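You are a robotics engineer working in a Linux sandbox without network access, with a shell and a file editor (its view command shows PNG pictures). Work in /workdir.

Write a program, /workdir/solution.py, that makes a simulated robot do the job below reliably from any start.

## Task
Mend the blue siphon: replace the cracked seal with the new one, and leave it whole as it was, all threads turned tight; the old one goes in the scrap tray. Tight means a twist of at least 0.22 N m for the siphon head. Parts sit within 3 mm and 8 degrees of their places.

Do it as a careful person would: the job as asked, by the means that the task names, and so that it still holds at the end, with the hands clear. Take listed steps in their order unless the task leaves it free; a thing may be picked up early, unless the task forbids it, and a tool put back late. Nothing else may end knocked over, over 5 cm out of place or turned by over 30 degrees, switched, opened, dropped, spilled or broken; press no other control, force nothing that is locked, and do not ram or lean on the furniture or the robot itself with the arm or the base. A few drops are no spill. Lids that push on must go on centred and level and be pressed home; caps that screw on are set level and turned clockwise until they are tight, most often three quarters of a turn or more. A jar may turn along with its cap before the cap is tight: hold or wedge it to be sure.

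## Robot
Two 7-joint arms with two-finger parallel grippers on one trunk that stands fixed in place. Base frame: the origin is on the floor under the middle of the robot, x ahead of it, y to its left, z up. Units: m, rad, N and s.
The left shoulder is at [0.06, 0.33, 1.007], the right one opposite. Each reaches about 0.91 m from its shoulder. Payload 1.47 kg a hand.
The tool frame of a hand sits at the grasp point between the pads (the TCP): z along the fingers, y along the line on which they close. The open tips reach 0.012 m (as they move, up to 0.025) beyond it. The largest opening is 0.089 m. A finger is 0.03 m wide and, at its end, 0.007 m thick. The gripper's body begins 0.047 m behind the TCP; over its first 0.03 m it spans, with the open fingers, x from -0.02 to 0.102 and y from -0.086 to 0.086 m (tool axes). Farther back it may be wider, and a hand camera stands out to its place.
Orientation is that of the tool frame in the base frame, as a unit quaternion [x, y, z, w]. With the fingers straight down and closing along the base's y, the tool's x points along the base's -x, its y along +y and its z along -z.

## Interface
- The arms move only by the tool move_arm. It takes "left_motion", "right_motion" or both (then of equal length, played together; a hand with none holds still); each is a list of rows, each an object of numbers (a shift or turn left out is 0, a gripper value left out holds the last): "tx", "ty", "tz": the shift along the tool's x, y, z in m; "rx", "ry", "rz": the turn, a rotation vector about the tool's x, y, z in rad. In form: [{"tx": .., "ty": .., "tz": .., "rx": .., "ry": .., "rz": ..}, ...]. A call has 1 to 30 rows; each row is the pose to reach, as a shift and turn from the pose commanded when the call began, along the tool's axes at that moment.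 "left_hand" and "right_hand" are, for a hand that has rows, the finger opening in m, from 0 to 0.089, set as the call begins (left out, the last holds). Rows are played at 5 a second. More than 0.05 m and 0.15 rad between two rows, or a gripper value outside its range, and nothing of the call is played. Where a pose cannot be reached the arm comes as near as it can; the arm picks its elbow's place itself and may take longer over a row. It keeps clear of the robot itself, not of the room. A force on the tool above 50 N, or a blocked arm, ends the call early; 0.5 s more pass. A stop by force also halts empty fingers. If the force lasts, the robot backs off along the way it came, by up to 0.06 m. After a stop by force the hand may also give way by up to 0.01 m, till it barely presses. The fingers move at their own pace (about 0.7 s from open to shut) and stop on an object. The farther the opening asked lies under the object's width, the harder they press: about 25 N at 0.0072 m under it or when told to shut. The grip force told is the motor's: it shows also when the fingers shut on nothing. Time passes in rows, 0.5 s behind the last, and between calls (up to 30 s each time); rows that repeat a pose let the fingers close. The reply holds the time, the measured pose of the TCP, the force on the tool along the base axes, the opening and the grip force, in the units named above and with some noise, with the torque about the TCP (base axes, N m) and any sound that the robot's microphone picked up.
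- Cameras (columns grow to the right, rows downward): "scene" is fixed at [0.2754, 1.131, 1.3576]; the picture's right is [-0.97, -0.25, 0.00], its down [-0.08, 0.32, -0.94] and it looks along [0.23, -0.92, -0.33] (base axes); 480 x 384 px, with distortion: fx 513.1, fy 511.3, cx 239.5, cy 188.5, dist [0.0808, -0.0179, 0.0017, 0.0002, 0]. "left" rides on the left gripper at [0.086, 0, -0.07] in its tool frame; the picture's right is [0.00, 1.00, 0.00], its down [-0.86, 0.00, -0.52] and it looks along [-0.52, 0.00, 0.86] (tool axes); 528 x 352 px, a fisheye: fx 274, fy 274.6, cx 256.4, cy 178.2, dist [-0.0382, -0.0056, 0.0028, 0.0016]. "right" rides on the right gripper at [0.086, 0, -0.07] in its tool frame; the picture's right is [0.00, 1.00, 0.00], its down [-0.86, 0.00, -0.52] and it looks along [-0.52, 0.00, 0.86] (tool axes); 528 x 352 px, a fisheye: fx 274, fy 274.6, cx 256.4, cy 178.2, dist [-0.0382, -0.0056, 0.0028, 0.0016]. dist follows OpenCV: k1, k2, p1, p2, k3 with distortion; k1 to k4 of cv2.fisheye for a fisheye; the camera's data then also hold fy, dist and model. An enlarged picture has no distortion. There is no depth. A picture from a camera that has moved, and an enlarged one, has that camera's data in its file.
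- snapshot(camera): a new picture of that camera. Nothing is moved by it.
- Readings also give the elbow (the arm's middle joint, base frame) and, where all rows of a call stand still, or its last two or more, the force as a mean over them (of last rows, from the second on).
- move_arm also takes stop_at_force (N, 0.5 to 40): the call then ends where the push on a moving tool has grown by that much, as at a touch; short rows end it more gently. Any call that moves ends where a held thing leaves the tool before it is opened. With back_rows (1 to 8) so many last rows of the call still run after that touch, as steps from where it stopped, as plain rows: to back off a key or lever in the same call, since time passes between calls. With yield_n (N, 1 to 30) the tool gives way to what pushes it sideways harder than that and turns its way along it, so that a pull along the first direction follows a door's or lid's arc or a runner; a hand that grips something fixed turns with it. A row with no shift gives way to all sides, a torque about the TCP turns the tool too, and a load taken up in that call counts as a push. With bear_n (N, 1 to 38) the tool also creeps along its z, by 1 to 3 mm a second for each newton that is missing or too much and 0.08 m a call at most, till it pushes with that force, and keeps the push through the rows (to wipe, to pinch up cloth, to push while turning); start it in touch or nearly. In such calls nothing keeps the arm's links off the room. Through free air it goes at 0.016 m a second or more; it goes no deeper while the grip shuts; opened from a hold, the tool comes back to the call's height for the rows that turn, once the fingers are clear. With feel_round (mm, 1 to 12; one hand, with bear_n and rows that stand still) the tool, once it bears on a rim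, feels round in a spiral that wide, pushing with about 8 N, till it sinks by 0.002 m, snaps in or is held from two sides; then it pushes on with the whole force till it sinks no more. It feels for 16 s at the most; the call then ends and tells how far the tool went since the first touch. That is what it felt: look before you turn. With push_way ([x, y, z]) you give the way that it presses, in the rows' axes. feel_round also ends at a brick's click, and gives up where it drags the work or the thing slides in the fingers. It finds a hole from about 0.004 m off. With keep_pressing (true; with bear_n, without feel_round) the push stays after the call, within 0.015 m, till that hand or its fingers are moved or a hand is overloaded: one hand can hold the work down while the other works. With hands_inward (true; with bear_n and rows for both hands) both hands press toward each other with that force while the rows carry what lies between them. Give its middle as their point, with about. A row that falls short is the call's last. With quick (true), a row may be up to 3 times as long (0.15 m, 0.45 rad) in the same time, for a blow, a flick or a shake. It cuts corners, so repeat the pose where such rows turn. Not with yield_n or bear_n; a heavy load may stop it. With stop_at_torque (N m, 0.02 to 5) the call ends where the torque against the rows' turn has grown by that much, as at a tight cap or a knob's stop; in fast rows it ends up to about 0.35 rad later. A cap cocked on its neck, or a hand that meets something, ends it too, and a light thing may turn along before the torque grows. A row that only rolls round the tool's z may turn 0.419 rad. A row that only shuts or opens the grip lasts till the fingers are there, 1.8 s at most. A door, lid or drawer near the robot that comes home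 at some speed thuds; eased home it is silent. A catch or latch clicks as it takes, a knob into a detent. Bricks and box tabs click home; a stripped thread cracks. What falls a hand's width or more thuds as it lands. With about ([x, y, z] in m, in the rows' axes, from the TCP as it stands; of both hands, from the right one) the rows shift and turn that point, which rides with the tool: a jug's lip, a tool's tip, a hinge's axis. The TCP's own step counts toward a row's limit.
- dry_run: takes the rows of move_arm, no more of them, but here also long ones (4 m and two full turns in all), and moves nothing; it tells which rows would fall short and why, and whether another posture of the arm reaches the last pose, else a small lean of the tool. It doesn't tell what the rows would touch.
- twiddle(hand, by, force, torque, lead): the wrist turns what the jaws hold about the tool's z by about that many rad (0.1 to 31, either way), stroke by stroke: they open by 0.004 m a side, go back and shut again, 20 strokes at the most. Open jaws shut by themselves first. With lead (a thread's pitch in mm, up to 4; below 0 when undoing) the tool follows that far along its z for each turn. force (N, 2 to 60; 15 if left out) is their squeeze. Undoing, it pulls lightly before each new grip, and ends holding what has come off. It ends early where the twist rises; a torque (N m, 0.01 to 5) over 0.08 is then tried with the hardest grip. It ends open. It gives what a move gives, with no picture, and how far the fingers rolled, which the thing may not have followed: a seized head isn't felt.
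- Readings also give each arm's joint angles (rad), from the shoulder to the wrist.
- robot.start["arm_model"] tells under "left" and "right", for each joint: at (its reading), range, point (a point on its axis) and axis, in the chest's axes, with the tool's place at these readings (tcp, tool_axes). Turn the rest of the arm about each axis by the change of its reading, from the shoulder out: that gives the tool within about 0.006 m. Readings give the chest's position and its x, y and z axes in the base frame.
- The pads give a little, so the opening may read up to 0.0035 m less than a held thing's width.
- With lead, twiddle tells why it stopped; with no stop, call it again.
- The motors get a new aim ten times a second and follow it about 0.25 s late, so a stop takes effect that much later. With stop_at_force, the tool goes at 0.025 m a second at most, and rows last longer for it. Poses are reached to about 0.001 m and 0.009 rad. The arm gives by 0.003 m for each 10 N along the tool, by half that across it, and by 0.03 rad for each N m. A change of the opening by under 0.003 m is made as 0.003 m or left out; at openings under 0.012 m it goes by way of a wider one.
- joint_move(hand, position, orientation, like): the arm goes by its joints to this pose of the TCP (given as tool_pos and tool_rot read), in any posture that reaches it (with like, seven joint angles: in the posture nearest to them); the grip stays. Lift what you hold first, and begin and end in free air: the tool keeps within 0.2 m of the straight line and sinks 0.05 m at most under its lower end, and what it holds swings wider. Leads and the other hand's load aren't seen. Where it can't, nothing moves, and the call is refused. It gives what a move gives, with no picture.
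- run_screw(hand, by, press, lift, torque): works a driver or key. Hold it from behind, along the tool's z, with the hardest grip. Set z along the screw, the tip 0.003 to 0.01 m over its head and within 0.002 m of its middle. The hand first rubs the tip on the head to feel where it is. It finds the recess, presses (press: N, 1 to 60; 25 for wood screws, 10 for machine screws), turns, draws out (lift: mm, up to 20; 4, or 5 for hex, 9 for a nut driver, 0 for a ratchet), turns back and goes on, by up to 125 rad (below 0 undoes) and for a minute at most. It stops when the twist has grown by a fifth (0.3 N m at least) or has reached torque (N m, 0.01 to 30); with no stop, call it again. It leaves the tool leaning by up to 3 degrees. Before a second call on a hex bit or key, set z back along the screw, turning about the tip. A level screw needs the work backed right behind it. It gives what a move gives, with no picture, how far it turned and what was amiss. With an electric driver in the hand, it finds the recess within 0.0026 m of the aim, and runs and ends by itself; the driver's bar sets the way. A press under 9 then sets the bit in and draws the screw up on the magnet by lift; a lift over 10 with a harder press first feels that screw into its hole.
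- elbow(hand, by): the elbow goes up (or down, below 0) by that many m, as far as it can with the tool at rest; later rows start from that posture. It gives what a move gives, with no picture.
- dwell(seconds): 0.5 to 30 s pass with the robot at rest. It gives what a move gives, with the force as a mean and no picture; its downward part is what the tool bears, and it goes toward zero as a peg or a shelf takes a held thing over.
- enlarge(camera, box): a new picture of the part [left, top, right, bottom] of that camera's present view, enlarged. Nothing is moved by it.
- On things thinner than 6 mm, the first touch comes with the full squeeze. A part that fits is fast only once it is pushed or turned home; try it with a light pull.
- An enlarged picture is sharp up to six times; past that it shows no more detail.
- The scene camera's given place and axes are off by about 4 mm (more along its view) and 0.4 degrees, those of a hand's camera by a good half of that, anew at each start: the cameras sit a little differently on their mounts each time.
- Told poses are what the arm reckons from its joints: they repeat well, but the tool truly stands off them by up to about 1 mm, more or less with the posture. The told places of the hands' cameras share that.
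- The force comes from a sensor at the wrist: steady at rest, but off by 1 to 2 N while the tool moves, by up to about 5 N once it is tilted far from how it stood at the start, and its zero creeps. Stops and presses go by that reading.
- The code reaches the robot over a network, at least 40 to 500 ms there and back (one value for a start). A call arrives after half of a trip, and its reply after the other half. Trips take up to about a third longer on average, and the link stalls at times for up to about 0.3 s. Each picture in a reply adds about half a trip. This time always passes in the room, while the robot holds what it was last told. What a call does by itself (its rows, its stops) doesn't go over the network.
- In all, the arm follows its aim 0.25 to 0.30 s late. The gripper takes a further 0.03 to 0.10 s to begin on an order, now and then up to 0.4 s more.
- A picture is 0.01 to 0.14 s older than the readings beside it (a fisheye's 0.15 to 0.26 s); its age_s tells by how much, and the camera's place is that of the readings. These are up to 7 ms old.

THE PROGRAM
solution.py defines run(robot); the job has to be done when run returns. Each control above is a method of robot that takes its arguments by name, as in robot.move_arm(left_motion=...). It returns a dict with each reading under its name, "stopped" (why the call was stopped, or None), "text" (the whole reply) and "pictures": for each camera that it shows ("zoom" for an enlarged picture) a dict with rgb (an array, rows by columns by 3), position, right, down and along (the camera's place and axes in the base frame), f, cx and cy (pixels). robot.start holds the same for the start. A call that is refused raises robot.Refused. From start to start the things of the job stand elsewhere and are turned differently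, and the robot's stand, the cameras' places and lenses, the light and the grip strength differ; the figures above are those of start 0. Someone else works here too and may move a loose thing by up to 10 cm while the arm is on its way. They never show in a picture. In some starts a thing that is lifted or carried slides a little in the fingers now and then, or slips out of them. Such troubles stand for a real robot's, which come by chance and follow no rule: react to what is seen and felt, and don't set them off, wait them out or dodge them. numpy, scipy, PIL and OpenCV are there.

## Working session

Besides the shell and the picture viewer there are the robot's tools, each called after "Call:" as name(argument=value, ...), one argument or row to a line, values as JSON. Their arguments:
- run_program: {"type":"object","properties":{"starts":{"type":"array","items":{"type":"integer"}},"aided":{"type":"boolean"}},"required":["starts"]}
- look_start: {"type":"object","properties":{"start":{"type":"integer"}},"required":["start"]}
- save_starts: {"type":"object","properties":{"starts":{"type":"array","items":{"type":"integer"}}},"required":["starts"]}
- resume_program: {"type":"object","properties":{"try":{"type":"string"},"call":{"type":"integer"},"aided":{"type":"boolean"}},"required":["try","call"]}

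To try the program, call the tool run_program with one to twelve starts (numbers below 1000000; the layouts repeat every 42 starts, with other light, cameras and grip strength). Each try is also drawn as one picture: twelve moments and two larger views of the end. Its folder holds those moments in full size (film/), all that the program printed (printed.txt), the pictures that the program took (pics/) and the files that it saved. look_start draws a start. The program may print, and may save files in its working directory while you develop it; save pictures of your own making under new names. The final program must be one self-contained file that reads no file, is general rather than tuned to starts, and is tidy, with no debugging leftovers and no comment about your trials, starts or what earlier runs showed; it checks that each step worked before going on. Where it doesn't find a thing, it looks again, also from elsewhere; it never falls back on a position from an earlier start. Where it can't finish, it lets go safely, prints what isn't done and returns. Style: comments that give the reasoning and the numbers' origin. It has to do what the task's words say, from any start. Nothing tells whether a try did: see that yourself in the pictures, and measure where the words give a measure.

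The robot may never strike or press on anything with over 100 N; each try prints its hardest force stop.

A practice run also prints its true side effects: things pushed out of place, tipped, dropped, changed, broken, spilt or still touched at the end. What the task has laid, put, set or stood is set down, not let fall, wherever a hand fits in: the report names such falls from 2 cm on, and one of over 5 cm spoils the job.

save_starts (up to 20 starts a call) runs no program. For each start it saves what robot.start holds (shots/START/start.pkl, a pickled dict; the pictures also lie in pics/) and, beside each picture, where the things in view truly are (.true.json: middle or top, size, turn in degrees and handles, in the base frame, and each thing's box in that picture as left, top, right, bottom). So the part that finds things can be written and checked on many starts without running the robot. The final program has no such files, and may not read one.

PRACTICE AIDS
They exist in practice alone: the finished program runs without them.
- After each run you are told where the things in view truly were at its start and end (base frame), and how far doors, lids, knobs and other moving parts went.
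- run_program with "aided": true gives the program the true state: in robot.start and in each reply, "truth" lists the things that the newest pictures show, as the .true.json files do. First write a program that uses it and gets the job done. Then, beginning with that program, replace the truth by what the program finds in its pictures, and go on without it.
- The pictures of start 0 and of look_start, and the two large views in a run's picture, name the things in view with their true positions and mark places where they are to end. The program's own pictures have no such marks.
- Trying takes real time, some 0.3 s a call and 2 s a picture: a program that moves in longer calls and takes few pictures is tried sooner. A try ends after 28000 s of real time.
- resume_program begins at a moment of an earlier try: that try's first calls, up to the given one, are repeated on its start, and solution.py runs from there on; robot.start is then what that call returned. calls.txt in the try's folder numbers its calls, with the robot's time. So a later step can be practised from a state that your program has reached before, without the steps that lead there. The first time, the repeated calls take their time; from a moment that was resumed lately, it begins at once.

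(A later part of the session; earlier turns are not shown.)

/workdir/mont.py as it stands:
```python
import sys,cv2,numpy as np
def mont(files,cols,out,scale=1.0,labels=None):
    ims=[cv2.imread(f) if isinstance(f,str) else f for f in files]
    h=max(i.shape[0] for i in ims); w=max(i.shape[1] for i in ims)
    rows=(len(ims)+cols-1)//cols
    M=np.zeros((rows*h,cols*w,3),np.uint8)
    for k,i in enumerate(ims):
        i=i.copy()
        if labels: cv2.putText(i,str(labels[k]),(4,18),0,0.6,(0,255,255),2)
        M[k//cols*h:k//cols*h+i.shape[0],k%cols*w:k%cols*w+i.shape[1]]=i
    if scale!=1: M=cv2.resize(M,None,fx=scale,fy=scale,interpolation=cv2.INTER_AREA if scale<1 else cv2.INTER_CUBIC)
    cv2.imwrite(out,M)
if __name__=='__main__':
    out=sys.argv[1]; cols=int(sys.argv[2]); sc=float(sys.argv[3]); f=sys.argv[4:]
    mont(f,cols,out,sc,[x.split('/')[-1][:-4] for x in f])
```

Call:
run_program(
  starts=[200,201,202,203,204,205,206,207,208,209,210,211],
)

```text
start 200: the program ran to its end; ended at 813 s after 423 calls; force stops 0; side effects: none; picture: runs/079_start200/film.png
truly, at the start (base frame, m): siphon flask middle [0.48, -0.009, 0.829], turned -83.0 degrees; new seal middle [0.645, -0.03, 0.753], turned -110.0 degrees; siphon head middle [0.48, -0.01, 0.938], turned -83.0 degrees; scrap top [0.64, 0.105, 0.744], turned -90.0 degrees; grate bar middle [0.434, -0.33, 0.757], turned 0.0 degrees; grate bar middle [0.47, -0.33, 0.757], turned 0.0 degrees; grate bar middle [0.506, -0.33, 0.757], turned 0.0 degrees; grate bar middle [0.542, -0.33, 0.757], turned 0.0 degrees
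truly, at the end (base frame, m): siphon flask middle [0.478, -0.009, 0.829], turned -83.0 degrees; new seal middle [0.478, -0.009, 0.92], turned -125.0 degrees; brass valve middle [0.478, -0.01, 0.936], turned -39.0 degrees; siphon head middle [0.478, -0.009, 0.938], turned -83.0 degrees; cracked seal middle [0.639, 0.105, 0.753], turned -85.0 degrees; scrap top [0.64, 0.105, 0.744], turned -90.0 degrees; grate bar middle [0.434, -0.33, 0.757], turned 0.0 degrees; firebrick middle [0.428, -0.483, 0.751], turned 0.0 degrees; grate bar middle [0.47, -0.33, 0.757], turned 0.0 degrees; grate bar middle [0.506, -0.33, 0.757], turned 0.0 degrees; firebrick middle [0.428, -0.569, 0.751], turned 0.0 degrees
The siphon is mended.

start 201: the program ran to its end; ended at 662 s after 358 calls; force stops 0; side effects: none; picture: runs/079_start201/film.png
truly, at the start (base frame, m): siphon flask middle [0.5, -0.03, 0.829], turned -119.0 degrees; new seal middle [0.543, -0.209, 0.753], turned -63.0 degrees; siphon head middle [0.5, -0.03, 0.938], turned -119.0 degrees; scrap top [0.671, -0.05, 0.744], turned 178.0 degrees
truly, at the end (base frame, m): siphon flask middle [0.502, -0.029, 0.829], turned -119.0 degrees; new seal middle [0.503, -0.029, 0.92], turned -71.0 degrees; brass valve middle [0.503, -0.028, 0.936], turned -98.0 degrees; siphon head middle [0.502, -0.03, 0.938], turned -120.0 degrees; cracked seal middle [0.671, -0.049, 0.753], turned -129.0 degrees; scrap top [0.671, -0.05, 0.744], turned 178.0 degrees; grate bar middle [0.484, -0.38, 0.757], turned 0.0 degrees; grate bar middle [0.52, -0.38, 0.757], turned 0.0 degrees
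The siphon is mended.

start 202: the program ran to its end; ended at 599 s after 318 calls; force stops 0; side effects: none; picture: runs/079_start202/film.png
truly, at the start (base frame, m): siphon flask middle [0.484, -0.082, 0.829], turned -94.0 degrees; new seal middle [0.575, -0.206, 0.753], turned -98.0 degrees; siphon head middle [0.484, -0.083, 0.938], turned -94.0 degrees; scrap top [0.641, 0.004, 0.744], turned 42.0 degrees
truly, at the end (base frame, m): siphon flask middle [0.485, -0.082, 0.829], turned -94.0 degrees; new seal middle [0.486, -0.081, 0.92], turned -108.0 degrees; brass valve middle [0.487, -0.082, 0.936], turned -104.0 degrees; siphon head middle [0.485, -0.082, 0.938], turned -92.0 degrees; cracked seal middle [0.642, 0.004, 0.753], turned -95.0 degrees; scrap top [0.641, 0.004, 0.744], turned 42.0 degrees; grate bar middle [0.484, -0.38, 0.757], turned 0.0 degrees; grate bar middle [0.52, -0.38, 0.757], turned 0.0 degrees
The siphon is mended.

start 203: the program ran to its end; ended at 635 s after 333 calls; force stops 0; side effects: none; picture: runs/079_start203/film.png
truly, at the start (base frame, m): siphon flask middle [0.642, -0.077, 0.829], turned -122.0 degrees; new seal middle [0.666, -0.21, 0.753], turned -78.0 degrees; siphon head middle [0.642, -0.077, 0.938], turned -122.0 degrees; scrap top [0.74, 0.055, 0.744], turned -90.0 degrees; grate bar middle [0.534, -0.38, 0.757], turned 0.0 degrees; grate bar middle [0.57, -0.38, 0.757], turned 0.0 degrees; grate bar middle [0.606, -0.38, 0.757], turned 0.0 degrees; grate bar middle [0.642, -0.38, 0.757], turned 0.0 degrees; spares dish middle [0.666, -0.21, 0.746], turned -78.0 degrees; grate bar middle [0.678, -0.38, 0.757], turned 0.0 degrees
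truly, at the end (base frame, m): siphon flask middle [0.642, -0.077, 0.829], turned -121.0 degrees; new seal middle [0.643, -0.077, 0.92], turned -79.0 degrees; brass valve middle [0.643, -0.078, 0.936], turned -50.0 degrees; siphon head middle [0.642, -0.077, 0.938], turned -120.0 degrees; cracked seal middle [0.74, 0.055, 0.753], turned -109.0 degrees; scrap top [0.74, 0.055, 0.744], turned -90.0 degrees
The siphon is mended.

start 204: the program ran to its end; ended at 608 s after 329 calls; force stops 0; side effects: none; picture: runs/079_start204/film.png
truly, at the start (base frame, m): siphon flask middle [0.4, 0.14, 0.829], turned -56.0 degrees; new seal middle [0.489, 0.0, 0.753], turned -127.0 degrees; siphon head middle [0.401, 0.139, 0.938], turned -56.0 degrees; scrap top [0.59, 0.205, 0.744], turned -90.0 degrees; spares dish middle [0.489, 0.0, 0.746], turned -127.0 degrees; grate bar middle [0.456, -0.23, 0.757], turned 0.0 degrees; grate bar middle [0.492, -0.23, 0.757], turned 0.0 degrees; grate bar middle [0.42, -0.23, 0.757], turned 0.0 degrees; grate bar middle [0.528, -0.23, 0.757], turned 0.0 degrees; grate bar middle [0.384, -0.23, 0.757], turned 0.0 degrees; grate bar middle [0.564, -0.23, 0.757], turned 0.0 degrees; bar rest middle [0.51, -0.23, 0.746], turned -90.0 degrees; grate bar middle [0.6, -0.23, 0.757], turned 0.0 degrees; grate bar middle [0.636, -0.23, 0.757], turned 0.0 degrees
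truly, at the end (base frame, m): siphon flask middle [0.402, 0.139, 0.829], turned -52.0 degrees; new seal middle [0.402, 0.139, 0.92], turned -134.0 degrees; brass valve middle [0.401, 0.139, 0.936], turned -164.0 degrees; siphon head middle [0.402, 0.139, 0.938], turned -59.0 degrees; cracked seal middle [0.591, 0.205, 0.753], turned -52.0 degrees; scrap top [0.59, 0.205, 0.744], turned -90.0 degrees; firebrick middle [0.378, -0.383, 0.751], turned 0.0 degrees; firebrick middle [0.378, -0.469, 0.751], turned 0.0 degrees; grate bar middle [0.384, -0.23, 0.757], turned 0.0 degrees; grate bar middle [0.42, -0.23, 0.757], turned 0.0 degrees
The siphon is mended.

start 205: the program ran to its end; ended at 621 s after 351 calls; force stops 0; side effects: none; picture: runs/079_start205/film.png
truly, at the start (base frame, m): siphon flask middle [0.606, -0.12, 0.829], turned -78.0 degrees; new seal middle [0.691, -0.256, 0.753], turned -76.0 degrees; siphon head middle [0.606, -0.121, 0.938], turned -78.0 degrees; scrap top [0.756, -0.096, 0.744], turned 99.0 degrees
truly, at the end (base frame, m): siphon flask middle [0.603, -0.121, 0.829], turned -79.0 degrees; new seal middle [0.603, -0.121, 0.92], turned -64.0 degrees; brass valve middle [0.602, -0.122, 0.936], turned -89.0 degrees; siphon head middle [0.603, -0.121, 0.938], turned -79.0 degrees; cracked seal middle [0.756, -0.097, 0.753], turned -51.0 degrees; scrap top [0.756, -0.096, 0.744], turned 99.0 degrees
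The siphon is mended.

start 206: the program ran to its end; ended at 628 s after 329 calls; force stops 0; side effects: none; picture: runs/079_start206/film.png
truly, at the start (base frame, m): siphon flask middle [0.451, -0.012, 0.829], turned -130.0 degrees; new seal middle [0.428, -0.198, 0.753], turned -106.0 degrees; siphon head middle [0.451, -0.012, 0.938], turned -130.0 degrees; scrap top [0.639, -0.093, 0.744], turned -97.0 degrees; spares dish middle [0.428, -0.198, 0.746], turned -106.0 degrees
truly, at the end (base frame, m): siphon flask middle [0.45, -0.013, 0.829], turned -129.0 degrees; new seal middle [0.45, -0.013, 0.92], turned -115.0 degrees; brass valve middle [0.449, -0.013, 0.936], turned 171.0 degrees; siphon head middle [0.45, -0.013, 0.938], turned -129.0 degrees; cracked seal middle [0.639, -0.092, 0.753], turned -128.0 degrees; scrap top [0.639, -0.093, 0.744], turned -97.0 degrees; grate bar middle [0.434, -0.38, 0.757], turned 0.0 degrees; grate bar middle [0.47, -0.38, 0.757], turned 0.0 degrees; firebrick middle [0.428, -0.533, 0.751], turned 0.0 degrees; grate bar middle [0.506, -0.38, 0.757], turned 0.0 degrees
The siphon is mended.

start 207: the program ran to its end; ended at 701 s after 319 calls; force stops 0; side effects: none; picture: runs/079_start207/film.png
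truly, at the start (base frame, m): siphon flask middle [0.499, -0.029, 0.829], turned -40.0 degrees; new seal middle [0.53, -0.205, 0.753], turned -96.0 degrees; siphon head middle [0.5, -0.03, 0.938], turned -40.0 degrees; scrap top [0.672, -0.057, 0.744], turned 168.0 degrees
truly, at the end (base frame, m): siphon flask middle [0.501, -0.029, 0.829], turned -41.0 degrees; new seal middle [0.501, -0.029, 0.92], turned -86.0 degrees; brass valve middle [0.502, -0.029, 0.936], turned -51.0 degrees; siphon head middle [0.502, -0.03, 0.938], turned -40.0 degrees; cracked seal middle [0.672, -0.056, 0.753], turned -71.0 degrees; scrap top [0.672, -0.057, 0.744], turned 168.0 degrees; grate bar middle [0.484, -0.38, 0.757], turned 0.0 degrees; grate bar middle [0.52, -0.38, 0.757], turned 0.0 degrees
The siphon is mended.

start 208: the program ran to its end; ended at 658 s after 353 calls; force stops 0; side effects: none; picture: runs/079_start208/film.png
truly, at the start (base frame, m): siphon flask middle [0.588, 0.114, 0.829], turned -64.0 degrees; new seal middle [0.547, -0.041, 0.753], turned -83.0 degrees; siphon head middle [0.589, 0.114, 0.938], turned -64.0 degrees; scrap top [0.74, 0.155, 0.744], turned -90.0 degrees
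truly, at the end (base frame, m): siphon flask middle [0.586, 0.115, 0.829], turned -60.0 degrees; new seal middle [0.586, 0.115, 0.92], turned -79.0 degrees; brass valve middle [0.586, 0.115, 0.936], turned -33.0 degrees; siphon head middle [0.586, 0.115, 0.938], turned -62.0 degrees; cracked seal middle [0.74, 0.155, 0.753], turned -62.0 degrees; scrap top [0.74, 0.155, 0.744], turned -90.0 degrees
The siphon is mended.

start 209: the program ran to its end; ended at 579 s after 324 calls; force stops 0; side effects: none; picture: runs/079_start209/film.png
truly, at the start (base frame, m): siphon flask middle [0.562, 0.03, 0.829], turned -60.0 degrees; new seal middle [0.516, -0.109, 0.753], turned -106.0 degrees; siphon head middle [0.563, 0.03, 0.938], turned -60.0 degrees; scrap top [0.69, 0.155, 0.744], turned -90.0 degrees; grate bar middle [0.484, -0.28, 0.757], turned 0.0 degrees; spares dish middle [0.516, -0.109, 0.746], turned -106.0 degrees; grate bar middle [0.52, -0.28, 0.757], turned 0.0 degrees
truly, at the end (base frame, m): siphon flask middle [0.563, 0.03, 0.829], turned -60.0 degrees; new seal middle [0.564, 0.031, 0.92], turned -106.0 degrees; brass valve middle [0.564, 0.031, 0.936], turned 169.0 degrees; siphon head middle [0.563, 0.03, 0.938], turned -60.0 degrees; cracked seal middle [0.691, 0.156, 0.753], turned -65.0 degrees; scrap top [0.69, 0.155, 0.744], turned -90.0 degrees; firebrick middle [0.478, -0.433, 0.751], turned 0.0 degrees; grate bar middle [0.484, -0.28, 0.757], turned 0.0 degrees; firebrick middle [0.478, -0.519, 0.751], turned 0.0 degrees
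The siphon is mended.

start 210: the program ran to its end; ended at 629 s after 324 calls; force stops 0; side effects: none; picture: runs/079_start210/film.png
truly, at the start (base frame, m): siphon flask middle [0.612, 0.015, 0.829], turned -98.0 degrees; new seal middle [0.502, -0.105, 0.753], turned -85.0 degrees; siphon head middle [0.612, 0.015, 0.938], turned -98.0 degrees; scrap top [0.69, 0.155, 0.744], turned -90.0 degrees; grate bar middle [0.484, -0.28, 0.757], turned 0.0 degrees; spares dish middle [0.502, -0.105, 0.746], turned -85.0 degrees; grate bar middle [0.52, -0.28, 0.757], turned 0.0 degrees
truly, at the end (base frame, m): siphon flask middle [0.61, 0.015, 0.829], turned -98.0 degrees; new seal middle [0.609, 0.016, 0.92], turned -83.0 degrees; brass valve middle [0.609, 0.016, 0.936], turned -118.0 degrees; siphon head middle [0.61, 0.015, 0.938], turned -94.0 degrees; cracked seal middle [0.69, 0.155, 0.753], turned -93.0 degrees; scrap top [0.69, 0.155, 0.744], turned -90.0 degrees; firebrick middle [0.478, -0.433, 0.751], turned 0.0 degrees; grate bar middle [0.484, -0.28, 0.757], turned 0.0 degrees; firebrick middle [0.478, -0.519, 0.751], turned 0.0 degrees
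The siphon is mended.

start 211: the program ran to its end; ended at 616 s after 349 calls; force stops 0; side effects: none; picture: runs/079_start211/film.png
truly, at the start (base frame, m): siphon flask middle [0.473, 0.045, 0.829], turned -103.0 degrees; new seal middle [0.465, -0.098, 0.753], turned -83.0 degrees; siphon head middle [0.473, 0.045, 0.938], turned -103.0 degrees; scrap top [0.64, 0.055, 0.744], turned -90.0 degrees; spares dish middle [0.465, -0.098, 0.746], turned -83.0 degrees; grate bar middle [0.434, -0.38, 0.757], turned 0.0 degrees; grate bar middle [0.47, -0.38, 0.757], turned 0.0 degrees; grate bar middle [0.506, -0.38, 0.757], turned 0.0 degrees
truly, at the end (base frame, m): siphon flask middle [0.475, 0.045, 0.829], turned -102.0 degrees; new seal middle [0.476, 0.045, 0.92], turned -90.0 degrees; brass valve middle [0.476, 0.045, 0.936], turned -173.0 degrees; siphon head middle [0.475, 0.045, 0.938], turned -99.0 degrees; cracked seal middle [0.641, 0.054, 0.753], turned -103.0 degrees; scrap top [0.64, 0.055, 0.744], turned -90.0 degrees; grate bar middle [0.434, -0.38, 0.757], turned 0.0 degrees; grate bar middle [0.47, -0.38, 0.757], turned 0.0 degrees; firebrick middle [0.428, -0.533, 0.751], turned 0.0 degrees; grate bar middle [0.506, -0.38, 0.757], turned 0.0 degrees
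The siphon is mended.
```

```bash
cd /workdir; head -5 runs/079_start200/calls.txt; awk '{print $4}' runs/079_start200/calls.txt | sort | uniq -c; ls runs/079_start200; cat > g16.py <<'E'
# contact sheet of a clean run's close-ups
import sys,glob,os
from mont import mont
d=sys.argv[1]; f=sorted(glob.glob(d+'/pics/*_zoom.png'),key=lambda p:int(os.path.basename(p).split('_')[0]))
mont(f,12,sys.argv[2],0.24,[os.path.basename(p)[:3] for p in f]); print(len(f))
E
for d in runs/079_start2*; do echo -n "$d $(ls $d/pics/*_zoom.png | wc -l) $(grep -c joint_move $d/calls.txt); "; done; python3 g16.py runs/079_start200 m1.png
```

```text
1 5.1 s move_arm
2 9.7 s move_arm
3 11.5 s move_arm
4 14.3 s move_arm
5 15.8 s dwell
     51 dwell
     50 enlarge
    321 move_arm
      1 snapshot
calls.txt
film
film.png
pics
printed.txt
solution.py
runs/079_start200 50 0; runs/079_start201 40 0; runs/079_start202 33 0; runs/079_start203 36 0; runs/079_start204 33 0; runs/079_start205 34 0; runs/079_start206 34 0; runs/079_start207 33 0; runs/079_start208 38 0; runs/079_start209 33 0; runs/079_start210 33 0; runs/079_start211 36 1; 50
```

View /workdir/m1.png

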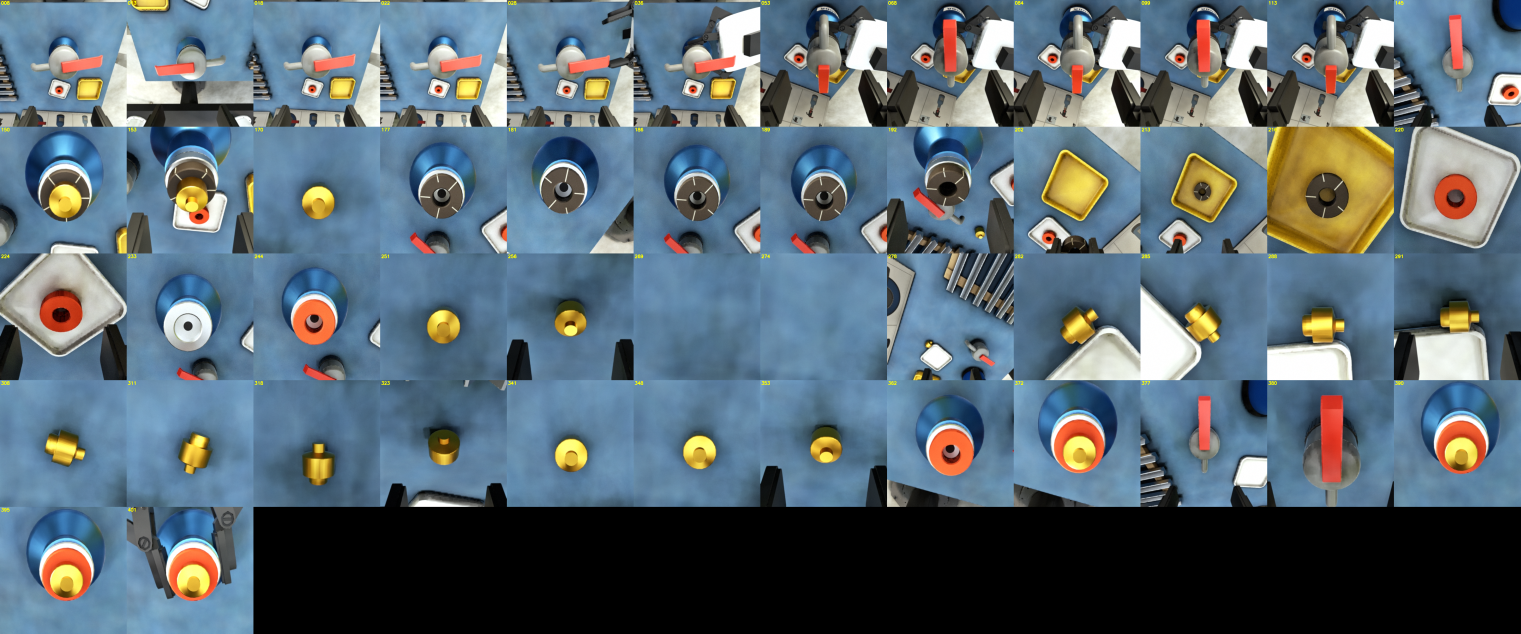

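```bash
cd /workdir; cmp solution.py old/solution_clean_v6.py && echo same; python3 g16.py runs/079_start201 m1.png; python3 g16.py runs/079_start208 m2.png; python3 g16.py runs/079_start203 m3.png; python3 g16.py runs/079_start211 m4.png; for s in 201 203 208 211; do echo == $s; cat runs/079_start$s/printed.txt; done
```

```text
same
40
38
36
36
== 201
The siphon is mended.
== 203
The siphon is mended.
== 208
The siphon is mended.
== 211
The siphon is mended.
```

View /workdir/m1.png

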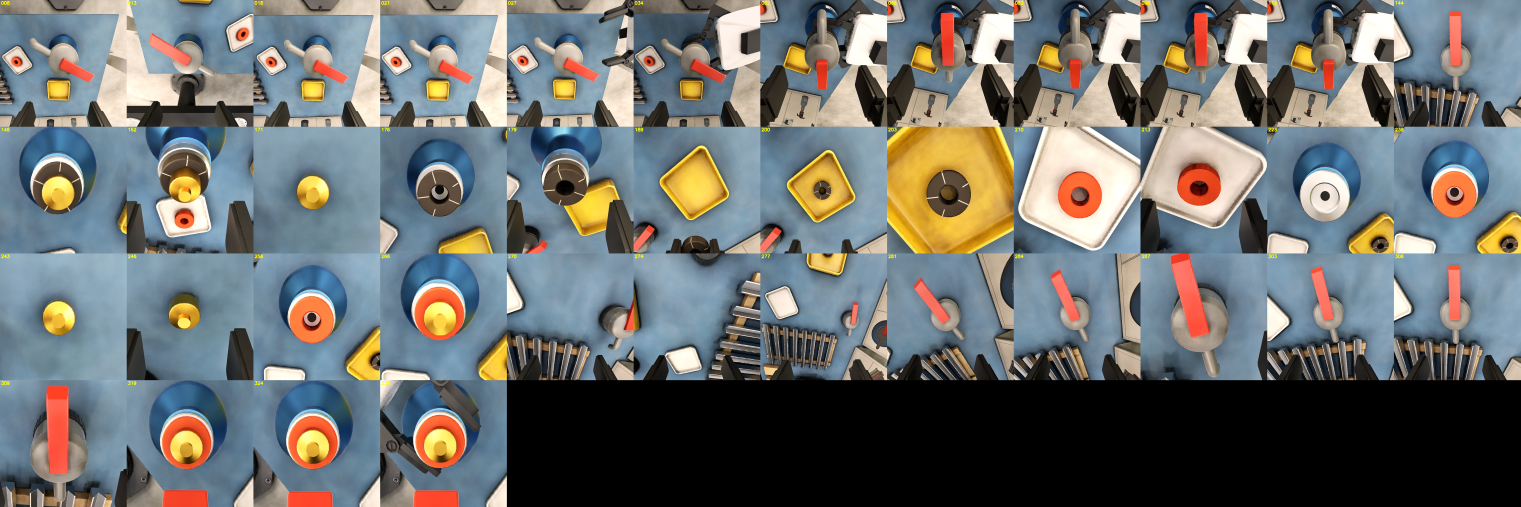

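View /workdir/m2.png

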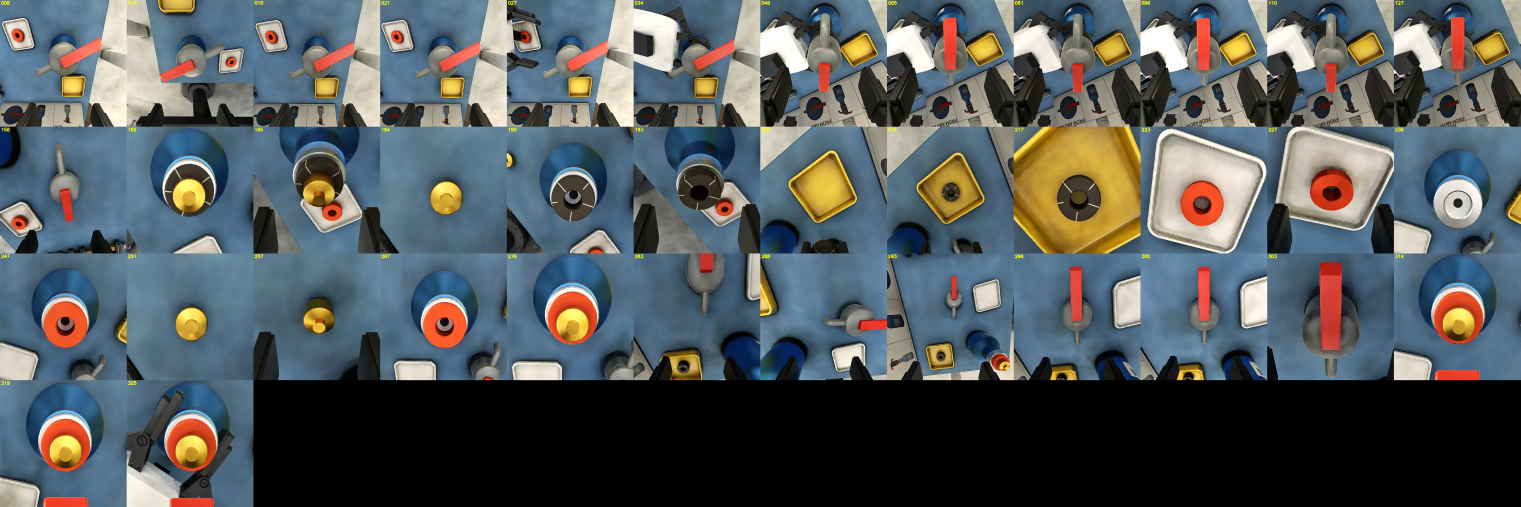

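View /workdir/m3.png

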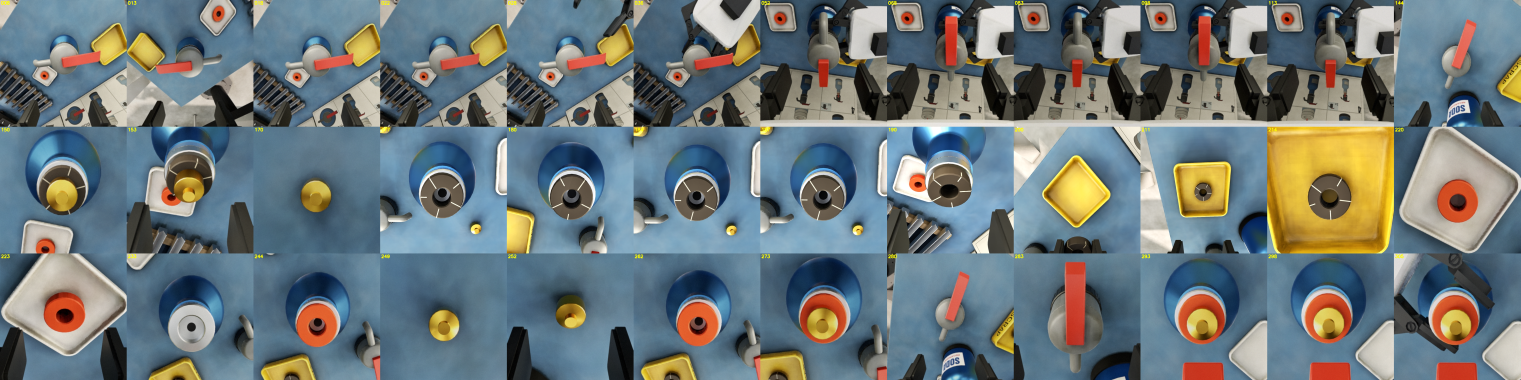

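View /workdir/m4.png

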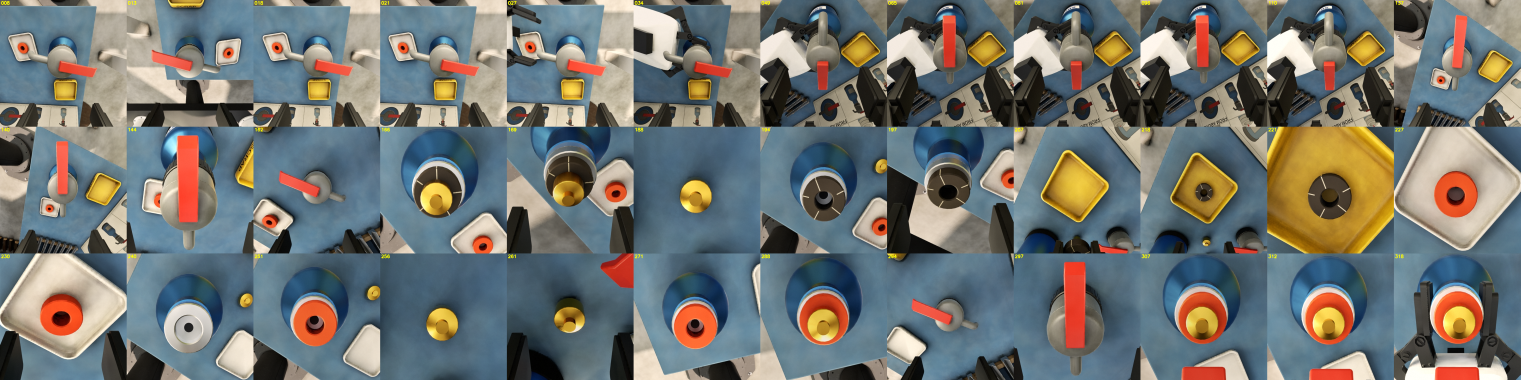

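```bash
cd /workdir; sed -n 118,150p runs/079_start211/calls.txt | cut -c1-260; ls runs/079_start211
```

```text
118 221.4 s move_arm
119 223.4 s move_arm
120 225.1 s move_arm
121 226.5 s move_arm
122 227.4 s move_arm
123 229.6 s move_arm
124 231.8 s move_arm
125 234.1 s move_arm
126 235.7 s move_arm
127 239.4 s move_arm
128 241.0 s move_arm
129 242.9 s move_arm
130 245.1 s move_arm
131 246.5 s dwell
132 246.6 s enlarge
133 248.9 s move_arm
134 251.1 s move_arm
135 252.5 s dwell
136 252.6 s enlarge
137 253.7 s move_arm
138 255.1 s dwell
139 255.2 s enlarge
140 256.9 s move_arm
141 258.5 s move_arm
142 260.6 s move_arm
143 262.2 s move_arm
144 263.6 s move_arm
145 266.1 s move_arm
146 268.4 s move_arm
147 269.8 s move_arm
148 271.4 s move_arm
149 275.1 s move_arm
150 276.7 s move_arm
calls.txt
film
film.png
pics
printed.txt
solution.py
```

Call:
run_program(
  starts=[212,213,214,215,216,217,218,219,220,221,222,223],
)

```text
start 212: the program ran to its end; ended at 587 s after 330 calls; force stops 0; side effects: none; picture: runs/080_start212/film.png
truly, at the start (base frame, m): siphon flask middle [0.5, 0.188, 0.829], turned -52.0 degrees; new seal middle [0.607, -0.04, 0.753], turned -94.0 degrees; siphon head middle [0.501, 0.187, 0.938], turned -52.0 degrees; scrap top [0.69, 0.205, 0.744], turned -90.0 degrees
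truly, at the end (base frame, m): siphon flask middle [0.501, 0.187, 0.829], turned -54.0 degrees; new seal middle [0.5, 0.187, 0.92], turned -108.0 degrees; brass valve middle [0.501, 0.187, 0.936], turned 86.0 degrees; siphon head middle [0.501, 0.187, 0.938], turned -52.0 degrees; cracked seal middle [0.69, 0.205, 0.753], turned -56.0 degrees; scrap top [0.69, 0.205, 0.744], turned -90.0 degrees; firebrick middle [0.478, -0.383, 0.751], turned 0.0 degrees; firebrick middle [0.478, -0.469, 0.751], turned 0.0 degrees
The siphon is mended.

start 213: the program ran to its end; ended at 674 s after 337 calls; force stops 0; side effects: none; picture: runs/080_start213/film.png
truly, at the start (base frame, m): siphon flask middle [0.525, -0.004, 0.829], turned -96.0 degrees; new seal middle [0.655, -0.091, 0.753], turned -58.0 degrees; siphon head middle [0.525, -0.004, 0.938], turned -96.0 degrees; scrap top [0.69, 0.105, 0.744], turned -90.0 degrees; grate bar middle [0.484, -0.33, 0.757], turned 0.0 degrees; grate bar middle [0.52, -0.33, 0.757], turned 0.0 degrees; grate bar middle [0.556, -0.33, 0.757], turned 0.0 degrees
truly, at the end (base frame, m): siphon flask middle [0.526, -0.003, 0.829], turned -96.0 degrees; new seal middle [0.526, -0.003, 0.92], turned -52.0 degrees; brass valve middle [0.527, -0.003, 0.936], turned -84.0 degrees; siphon head middle [0.526, -0.003, 0.938], turned -95.0 degrees; cracked seal middle [0.691, 0.106, 0.753], turned -110.0 degrees; scrap top [0.69, 0.105, 0.744], turned -90.0 degrees; grate bar middle [0.484, -0.33, 0.757], turned 0.0 degrees; firebrick middle [0.478, -0.483, 0.751], turned 0.0 degrees; grate bar middle [0.52, -0.33, 0.757], turned 0.0 degrees
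The siphon is mended.

start 214: the program ran to its end; ended at 938 s after 536 calls; force stops 0; side effects: none; picture: runs/080_start214/film.png
truly, at the start (base frame, m): siphon flask middle [0.514, 0.133, 0.829], turned -105.0 degrees; new seal middle [0.448, -0.107, 0.753], turned -103.0 degrees; siphon head middle [0.514, 0.133, 0.938], turned -105.0 degrees; scrap top [0.64, 0.155, 0.744], turned -90.0 degrees; spares dish middle [0.448, -0.107, 0.746], turned -103.0 degrees; grate bar middle [0.434, -0.28, 0.757], turned 0.0 degrees; grate bar middle [0.47, -0.28, 0.757], turned 0.0 degrees
truly, at the end (base frame, m): siphon flask middle [0.511, 0.133, 0.829], turned -104.0 degrees; new seal middle [0.51, 0.133, 0.92], turned -66.0 degrees; brass valve middle [0.51, 0.133, 0.936], turned -139.0 degrees; siphon head middle [0.511, 0.133, 0.938], turned -104.0 degrees; cracked seal middle [0.639, 0.155, 0.753], turned -102.0 degrees; scrap top [0.64, 0.155, 0.744], turned -90.0 degrees; firebrick middle [0.428, -0.433, 0.751], turned 0.0 degrees; grate bar middle [0.434, -0.28, 0.757], turned 0.0 degrees; firebrick middle [0.428, -0.519, 0.751], turned 0.0 degrees; grate bar middle [0.47, -0.28, 0.757], turned 0.0 degrees
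The siphon is mended.

start 215: the program ran to its end; ended at 789 s after 383 calls; force stops 0; side effects: none; picture: runs/080_start215/film.png
truly, at the start (base frame, m): siphon flask middle [0.515, 0.063, 0.829], turned -113.0 degrees; new seal middle [0.661, -0.113, 0.753], turned -63.0 degrees; siphon head middle [0.515, 0.063, 0.938], turned -113.0 degrees; scrap top [0.658, 0.035, 0.744], turned 66.0 degrees
truly, at the end (base frame, m): siphon flask middle [0.514, 0.062, 0.829], turned -114.0 degrees; new seal middle [0.513, 0.063, 0.92], turned -70.0 degrees; brass valve middle [0.513, 0.063, 0.936], turned 149.0 degrees; siphon head middle [0.514, 0.062, 0.938], turned -114.0 degrees; cracked seal middle [0.658, 0.034, 0.753], turned -108.0 degrees; scrap top [0.658, 0.035, 0.744], turned 66.0 degrees; grate bar middle [0.484, -0.33, 0.757], turned 0.0 degrees; firebrick middle [0.478, -0.483, 0.751], turned 0.0 degrees; grate bar middle [0.52, -0.33, 0.757], turned 0.0 degrees
The siphon is mended.

start 216: the program ran to its end; ended at 653 s after 324 calls; force stops 0; side effects: none; picture: runs/080_start216/film.png
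truly, at the start (base frame, m): siphon flask middle [0.479, -0.048, 0.829], turned -84.0 degrees; new seal middle [0.498, -0.223, 0.753], turned -77.0 degrees; siphon head middle [0.479, -0.048, 0.938], turned -84.0 degrees; scrap top [0.685, -0.124, 0.744], turned -20.0 degrees; spares dish middle [0.498, -0.223, 0.746], turned -77.0 degrees
truly, at the end (base frame, m): siphon flask middle [0.483, -0.048, 0.829], turned -82.0 degrees; new seal middle [0.484, -0.048, 0.92], turned -62.0 degrees; brass valve middle [0.484, -0.048, 0.936], turned 135.0 degrees; siphon head middle [0.483, -0.048, 0.938], turned -85.0 degrees; cracked seal middle [0.685, -0.124, 0.753], turned -77.0 degrees; scrap top [0.685, -0.124, 0.744], turned -20.0 degrees; grate bar middle [0.484, -0.43, 0.757], turned 0.0 degrees; grate bar middle [0.52, -0.43, 0.757], turned 0.0 degrees
The siphon is mended.

start 217: the program ran to its end; ended at 599 s after 342 calls; force stops 0; side effects: none; picture: runs/080_start217/film.png
truly, at the start (base frame, m): siphon flask middle [0.454, -0.025, 0.829], turned -114.0 degrees; new seal middle [0.389, -0.193, 0.753], turned -105.0 degrees; siphon head middle [0.453, -0.026, 0.938], turned -114.0 degrees; scrap top [0.59, 0.005, 0.744], turned -90.0 degrees
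truly, at the end (base frame, m): siphon flask middle [0.456, -0.024, 0.829], turned -115.0 degrees; new seal middle [0.456, -0.025, 0.92], turned -103.0 degrees; brass valve middle [0.457, -0.025, 0.936], turned -108.0 degrees; siphon head middle [0.456, -0.025, 0.938], turned -111.0 degrees; cracked seal middle [0.592, 0.004, 0.753], turned -109.0 degrees; scrap top [0.59, 0.005, 0.744], turned -90.0 degrees; grate bar middle [0.384, -0.43, 0.757], turned 0.0 degrees; grate bar middle [0.42, -0.43, 0.757], turned 0.0 degrees; grate bar middle [0.456, -0.43, 0.757], turned 0.0 degrees; grate bar middle [0.492, -0.43, 0.757], turned 0.0 degrees; firebrick middle [0.378, -0.583, 0.751], turned 0.0 degrees
The siphon is mended.

start 218: the program ran to its end; ended at 574 s after 323 calls; force stops 0; side effects: none; picture: runs/080_start218/film.png
truly, at the start (base frame, m): siphon flask middle [0.562, 0.044, 0.829], turned -99.0 degrees; new seal middle [0.625, -0.095, 0.753], turned -107.0 degrees; siphon head middle [0.562, 0.043, 0.938], turned -99.0 degrees; scrap top [0.716, 0.032, 0.744], turned -80.0 degrees; grate bar middle [0.534, -0.33, 0.757], turned 0.0 degrees
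truly, at the end (base frame, m): siphon flask middle [0.562, 0.044, 0.829], turned -99.0 degrees; new seal middle [0.562, 0.044, 0.92], turned -114.0 degrees; brass valve middle [0.562, 0.044, 0.936], turned -29.0 degrees; siphon head middle [0.562, 0.043, 0.938], turned -99.0 degrees; cracked seal middle [0.717, 0.032, 0.753], turned -83.0 degrees; scrap top [0.716, 0.032, 0.744], turned -80.0 degrees
The siphon is mended.

start 219: the program ran to its end; ended at 633 s after 321 calls; force stops 0; side effects: none; picture: runs/080_start219/film.png
truly, at the start (base frame, m): siphon flask middle [0.396, 0.012, 0.829], turned -113.0 degrees; new seal middle [0.399, -0.162, 0.753], turned -123.0 degrees; siphon head middle [0.396, 0.012, 0.938], turned -113.0 degrees; scrap top [0.554, -0.023, 0.744], turned -67.0 degrees; spares dish middle [0.399, -0.162, 0.746], turned -123.0 degrees; grate bar middle [0.384, -0.38, 0.757], turned 0.0 degrees; grate bar middle [0.42, -0.38, 0.757], turned 0.0 degrees; grate bar middle [0.456, -0.38, 0.757], turned 0.0 degrees; grate bar middle [0.492, -0.38, 0.757], turned 0.0 degrees
truly, at the end (base frame, m): siphon flask middle [0.396, 0.013, 0.829], turned -113.0 degrees; new seal middle [0.396, 0.013, 0.92], turned -128.0 degrees; brass valve middle [0.397, 0.012, 0.936], turned -83.0 degrees; siphon head middle [0.396, 0.012, 0.938], turned -113.0 degrees; cracked seal middle [0.554, -0.023, 0.753], turned -116.0 degrees; scrap top [0.554, -0.023, 0.744], turned -67.0 degrees; grate bar middle [0.384, -0.38, 0.757], turned 0.0 degrees; grate bar middle [0.42, -0.38, 0.757], turned 0.0 degrees; grate bar middle [0.456, -0.38, 0.757], turned 0.0 degrees; firebrick middle [0.378, -0.533, 0.751], turned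 0.0 degrees; grate bar middle [0.492, -0.38, 0.757], turned 0.0 degrees; grate bar middle [0.528, -0.38, 0.757], turned 0.0 degrees
The siphon is mended.

start 220: the program ran to its end; ended at 690 s after 355 calls; force stops 0; side effects: none; picture: runs/080_start220/film.png
truly, at the start (base frame, m): siphon flask middle [0.447, 0.154, 0.829], turned -60.0 degrees; new seal middle [0.533, -0.114, 0.753], turned -68.0 degrees; siphon head middle [0.447, 0.154, 0.938], turned -60.0 degrees; scrap top [0.59, 0.155, 0.744], turned -90.0 degrees
truly, at the end (base frame, m): siphon flask middle [0.448, 0.154, 0.829], turned -59.0 degrees; new seal middle [0.448, 0.154, 0.92], turned -67.0 degrees; brass valve middle [0.448, 0.155, 0.936], turned -163.0 degrees; siphon head middle [0.448, 0.154, 0.938], turned -57.0 degrees; cracked seal middle [0.592, 0.155, 0.753], turned -54.0 degrees; scrap top [0.59, 0.155, 0.744], turned -90.0 degrees; firebrick middle [0.378, -0.433, 0.751], turned 0.0 degrees; grate bar middle [0.384, -0.28, 0.757], turned 0.0 degrees; firebrick middle [0.378, -0.519, 0.751], turned 0.0 degrees; grate bar middle [0.42, -0.28, 0.757], turned 0.0 degrees; grate bar middle [0.456, -0.28, 0.757], turned 0.0 degrees; grate bar middle [0.492, -0.28, 0.757], turned 0.0 degrees
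The siphon is mended.

start 221: the program ran to its end; ended at 606 s after 334 calls; force stops 0; side effects: none; picture: runs/080_start221/film.png
truly, at the start (base frame, m): siphon flask middle [0.597, 0.042, 0.829], turned -58.0 degrees; new seal middle [0.734, -0.078, 0.753], turned -121.0 degrees; siphon head middle [0.597, 0.042, 0.938], turned -58.0 degrees; scrap top [0.74, 0.155, 0.744], turned -90.0 degrees
truly, at the end (base frame, m): siphon flask middle [0.594, 0.043, 0.829], turned -59.0 degrees; new seal middle [0.594, 0.043, 0.92], turned -74.0 degrees; brass valve middle [0.594, 0.043, 0.936], turned -66.0 degrees; siphon head middle [0.595, 0.043, 0.938], turned -59.0 degrees; cracked seal middle [0.74, 0.154, 0.753], turned -115.0 degrees; scrap top [0.74, 0.155, 0.744], turned -90.0 degrees
The siphon is mended.

start 222: the program ran to its end; ended at 845 s after 499 calls; force stops 0; side effects: ss valve on the floor; picture: runs/080_start222/film.png
truly, at the start (base frame, m): siphon flask middle [0.456, -0.127, 0.829], turned -110.0 degrees; new seal middle [0.53, -0.264, 0.753], turned -75.0 degrees; siphon head middle [0.456, -0.128, 0.938], turned -110.0 degrees; scrap top [0.615, -0.06, 0.744], turned 36.0 degrees; grate bar middle [0.434, -0.43, 0.757], turned 0.0 degrees; scrap tray middle [0.615, -0.06, 0.754], turned 36.0 degrees; grate bar middle [0.47, -0.43, 0.757], turned 0.0 degrees; grate bar middle [0.506, -0.43, 0.757], turned 0.0 degrees; spares dish middle [0.53, -0.264, 0.746], turned -75.0 degrees; grate bar middle [0.542, -0.43, 0.757], turned 0.0 degrees
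truly, at the end (base frame, m): siphon flask middle [0.454, -0.129, 0.829], turned -108.0 degrees; new seal middle [0.53, -0.264, 0.753], turned -75.0 degrees; siphon head middle [0.66, -0.212, 0.775], turned -64.0 degrees; cracked seal middle [0.453, -0.129, 0.92], turned -108.0 degrees; scrap top [0.615, -0.06, 0.744], turned 36.0 degrees; grate bar middle [0.434, -0.43, 0.757], turned 0.0 degrees; grate bar middle [0.47, -0.43, 0.757], turned 0.0 degrees; grate bar middle [0.506, -0.43, 0.757], turned 0.0 degrees
Stopped: the valve is nowhere to be seen.
Not done: the cracked seal into the scrap tray; the new seal into the flask; the valve into the new seal; the head back on, tight.

start 223: the program ran to its end; ended at 937 s after 276 calls; force stops 0; side effects: ss head on the floor; picture: runs/080_start223/film.png
truly, at the start (base frame, m): siphon flask middle [0.501, 0.158, 0.829], turned -84.0 degrees; new seal middle [0.49, -0.067, 0.753], turned -88.0 degrees; siphon head middle [0.501, 0.157, 0.938], turned -84.0 degrees; scrap top [0.64, 0.155, 0.744], turned -90.0 degrees; spares dish middle [0.49, -0.067, 0.746], turned -88.0 degrees; grate bar middle [0.434, -0.28, 0.757], turned 0.0 degrees; grate bar middle [0.47, -0.28, 0.757], turned 0.0 degrees; grate bar middle [0.506, -0.28, 0.757], turned 0.0 degrees; grate bar middle [0.542, -0.28, 0.757], turned 0.0 degrees
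truly, at the end (base frame, m): siphon flask middle [0.503, 0.158, 0.829], turned -84.0 degrees; new seal middle [0.49, -0.067, 0.753], turned -88.0 degrees; brass valve middle [0.557, 0.118, 0.75], turned -60.0 degrees; siphon head middle [0.71, 0.47, 0.025], turned -120.0 degrees; cracked seal middle [0.503, 0.158, 0.92], turned -85.0 degrees; scrap top [0.64, 0.155, 0.744], turned -90.0 degrees; firebrick middle [0.428, -0.433, 0.751], turned 0.0 degrees; grate bar middle [0.434, -0.28, 0.757], turned 0.0 degrees; firebrick middle [0.428, -0.519, 0.751], turned 0.0 degrees; grate bar middle [0.47, -0.28, 0.757], turned 0.0 degrees
Stopped: the head is nowhere to be seen.
Not done: the cracked seal into the scrap tray; the new seal into the flask; the valve into the new seal; the head back on, tight.
```

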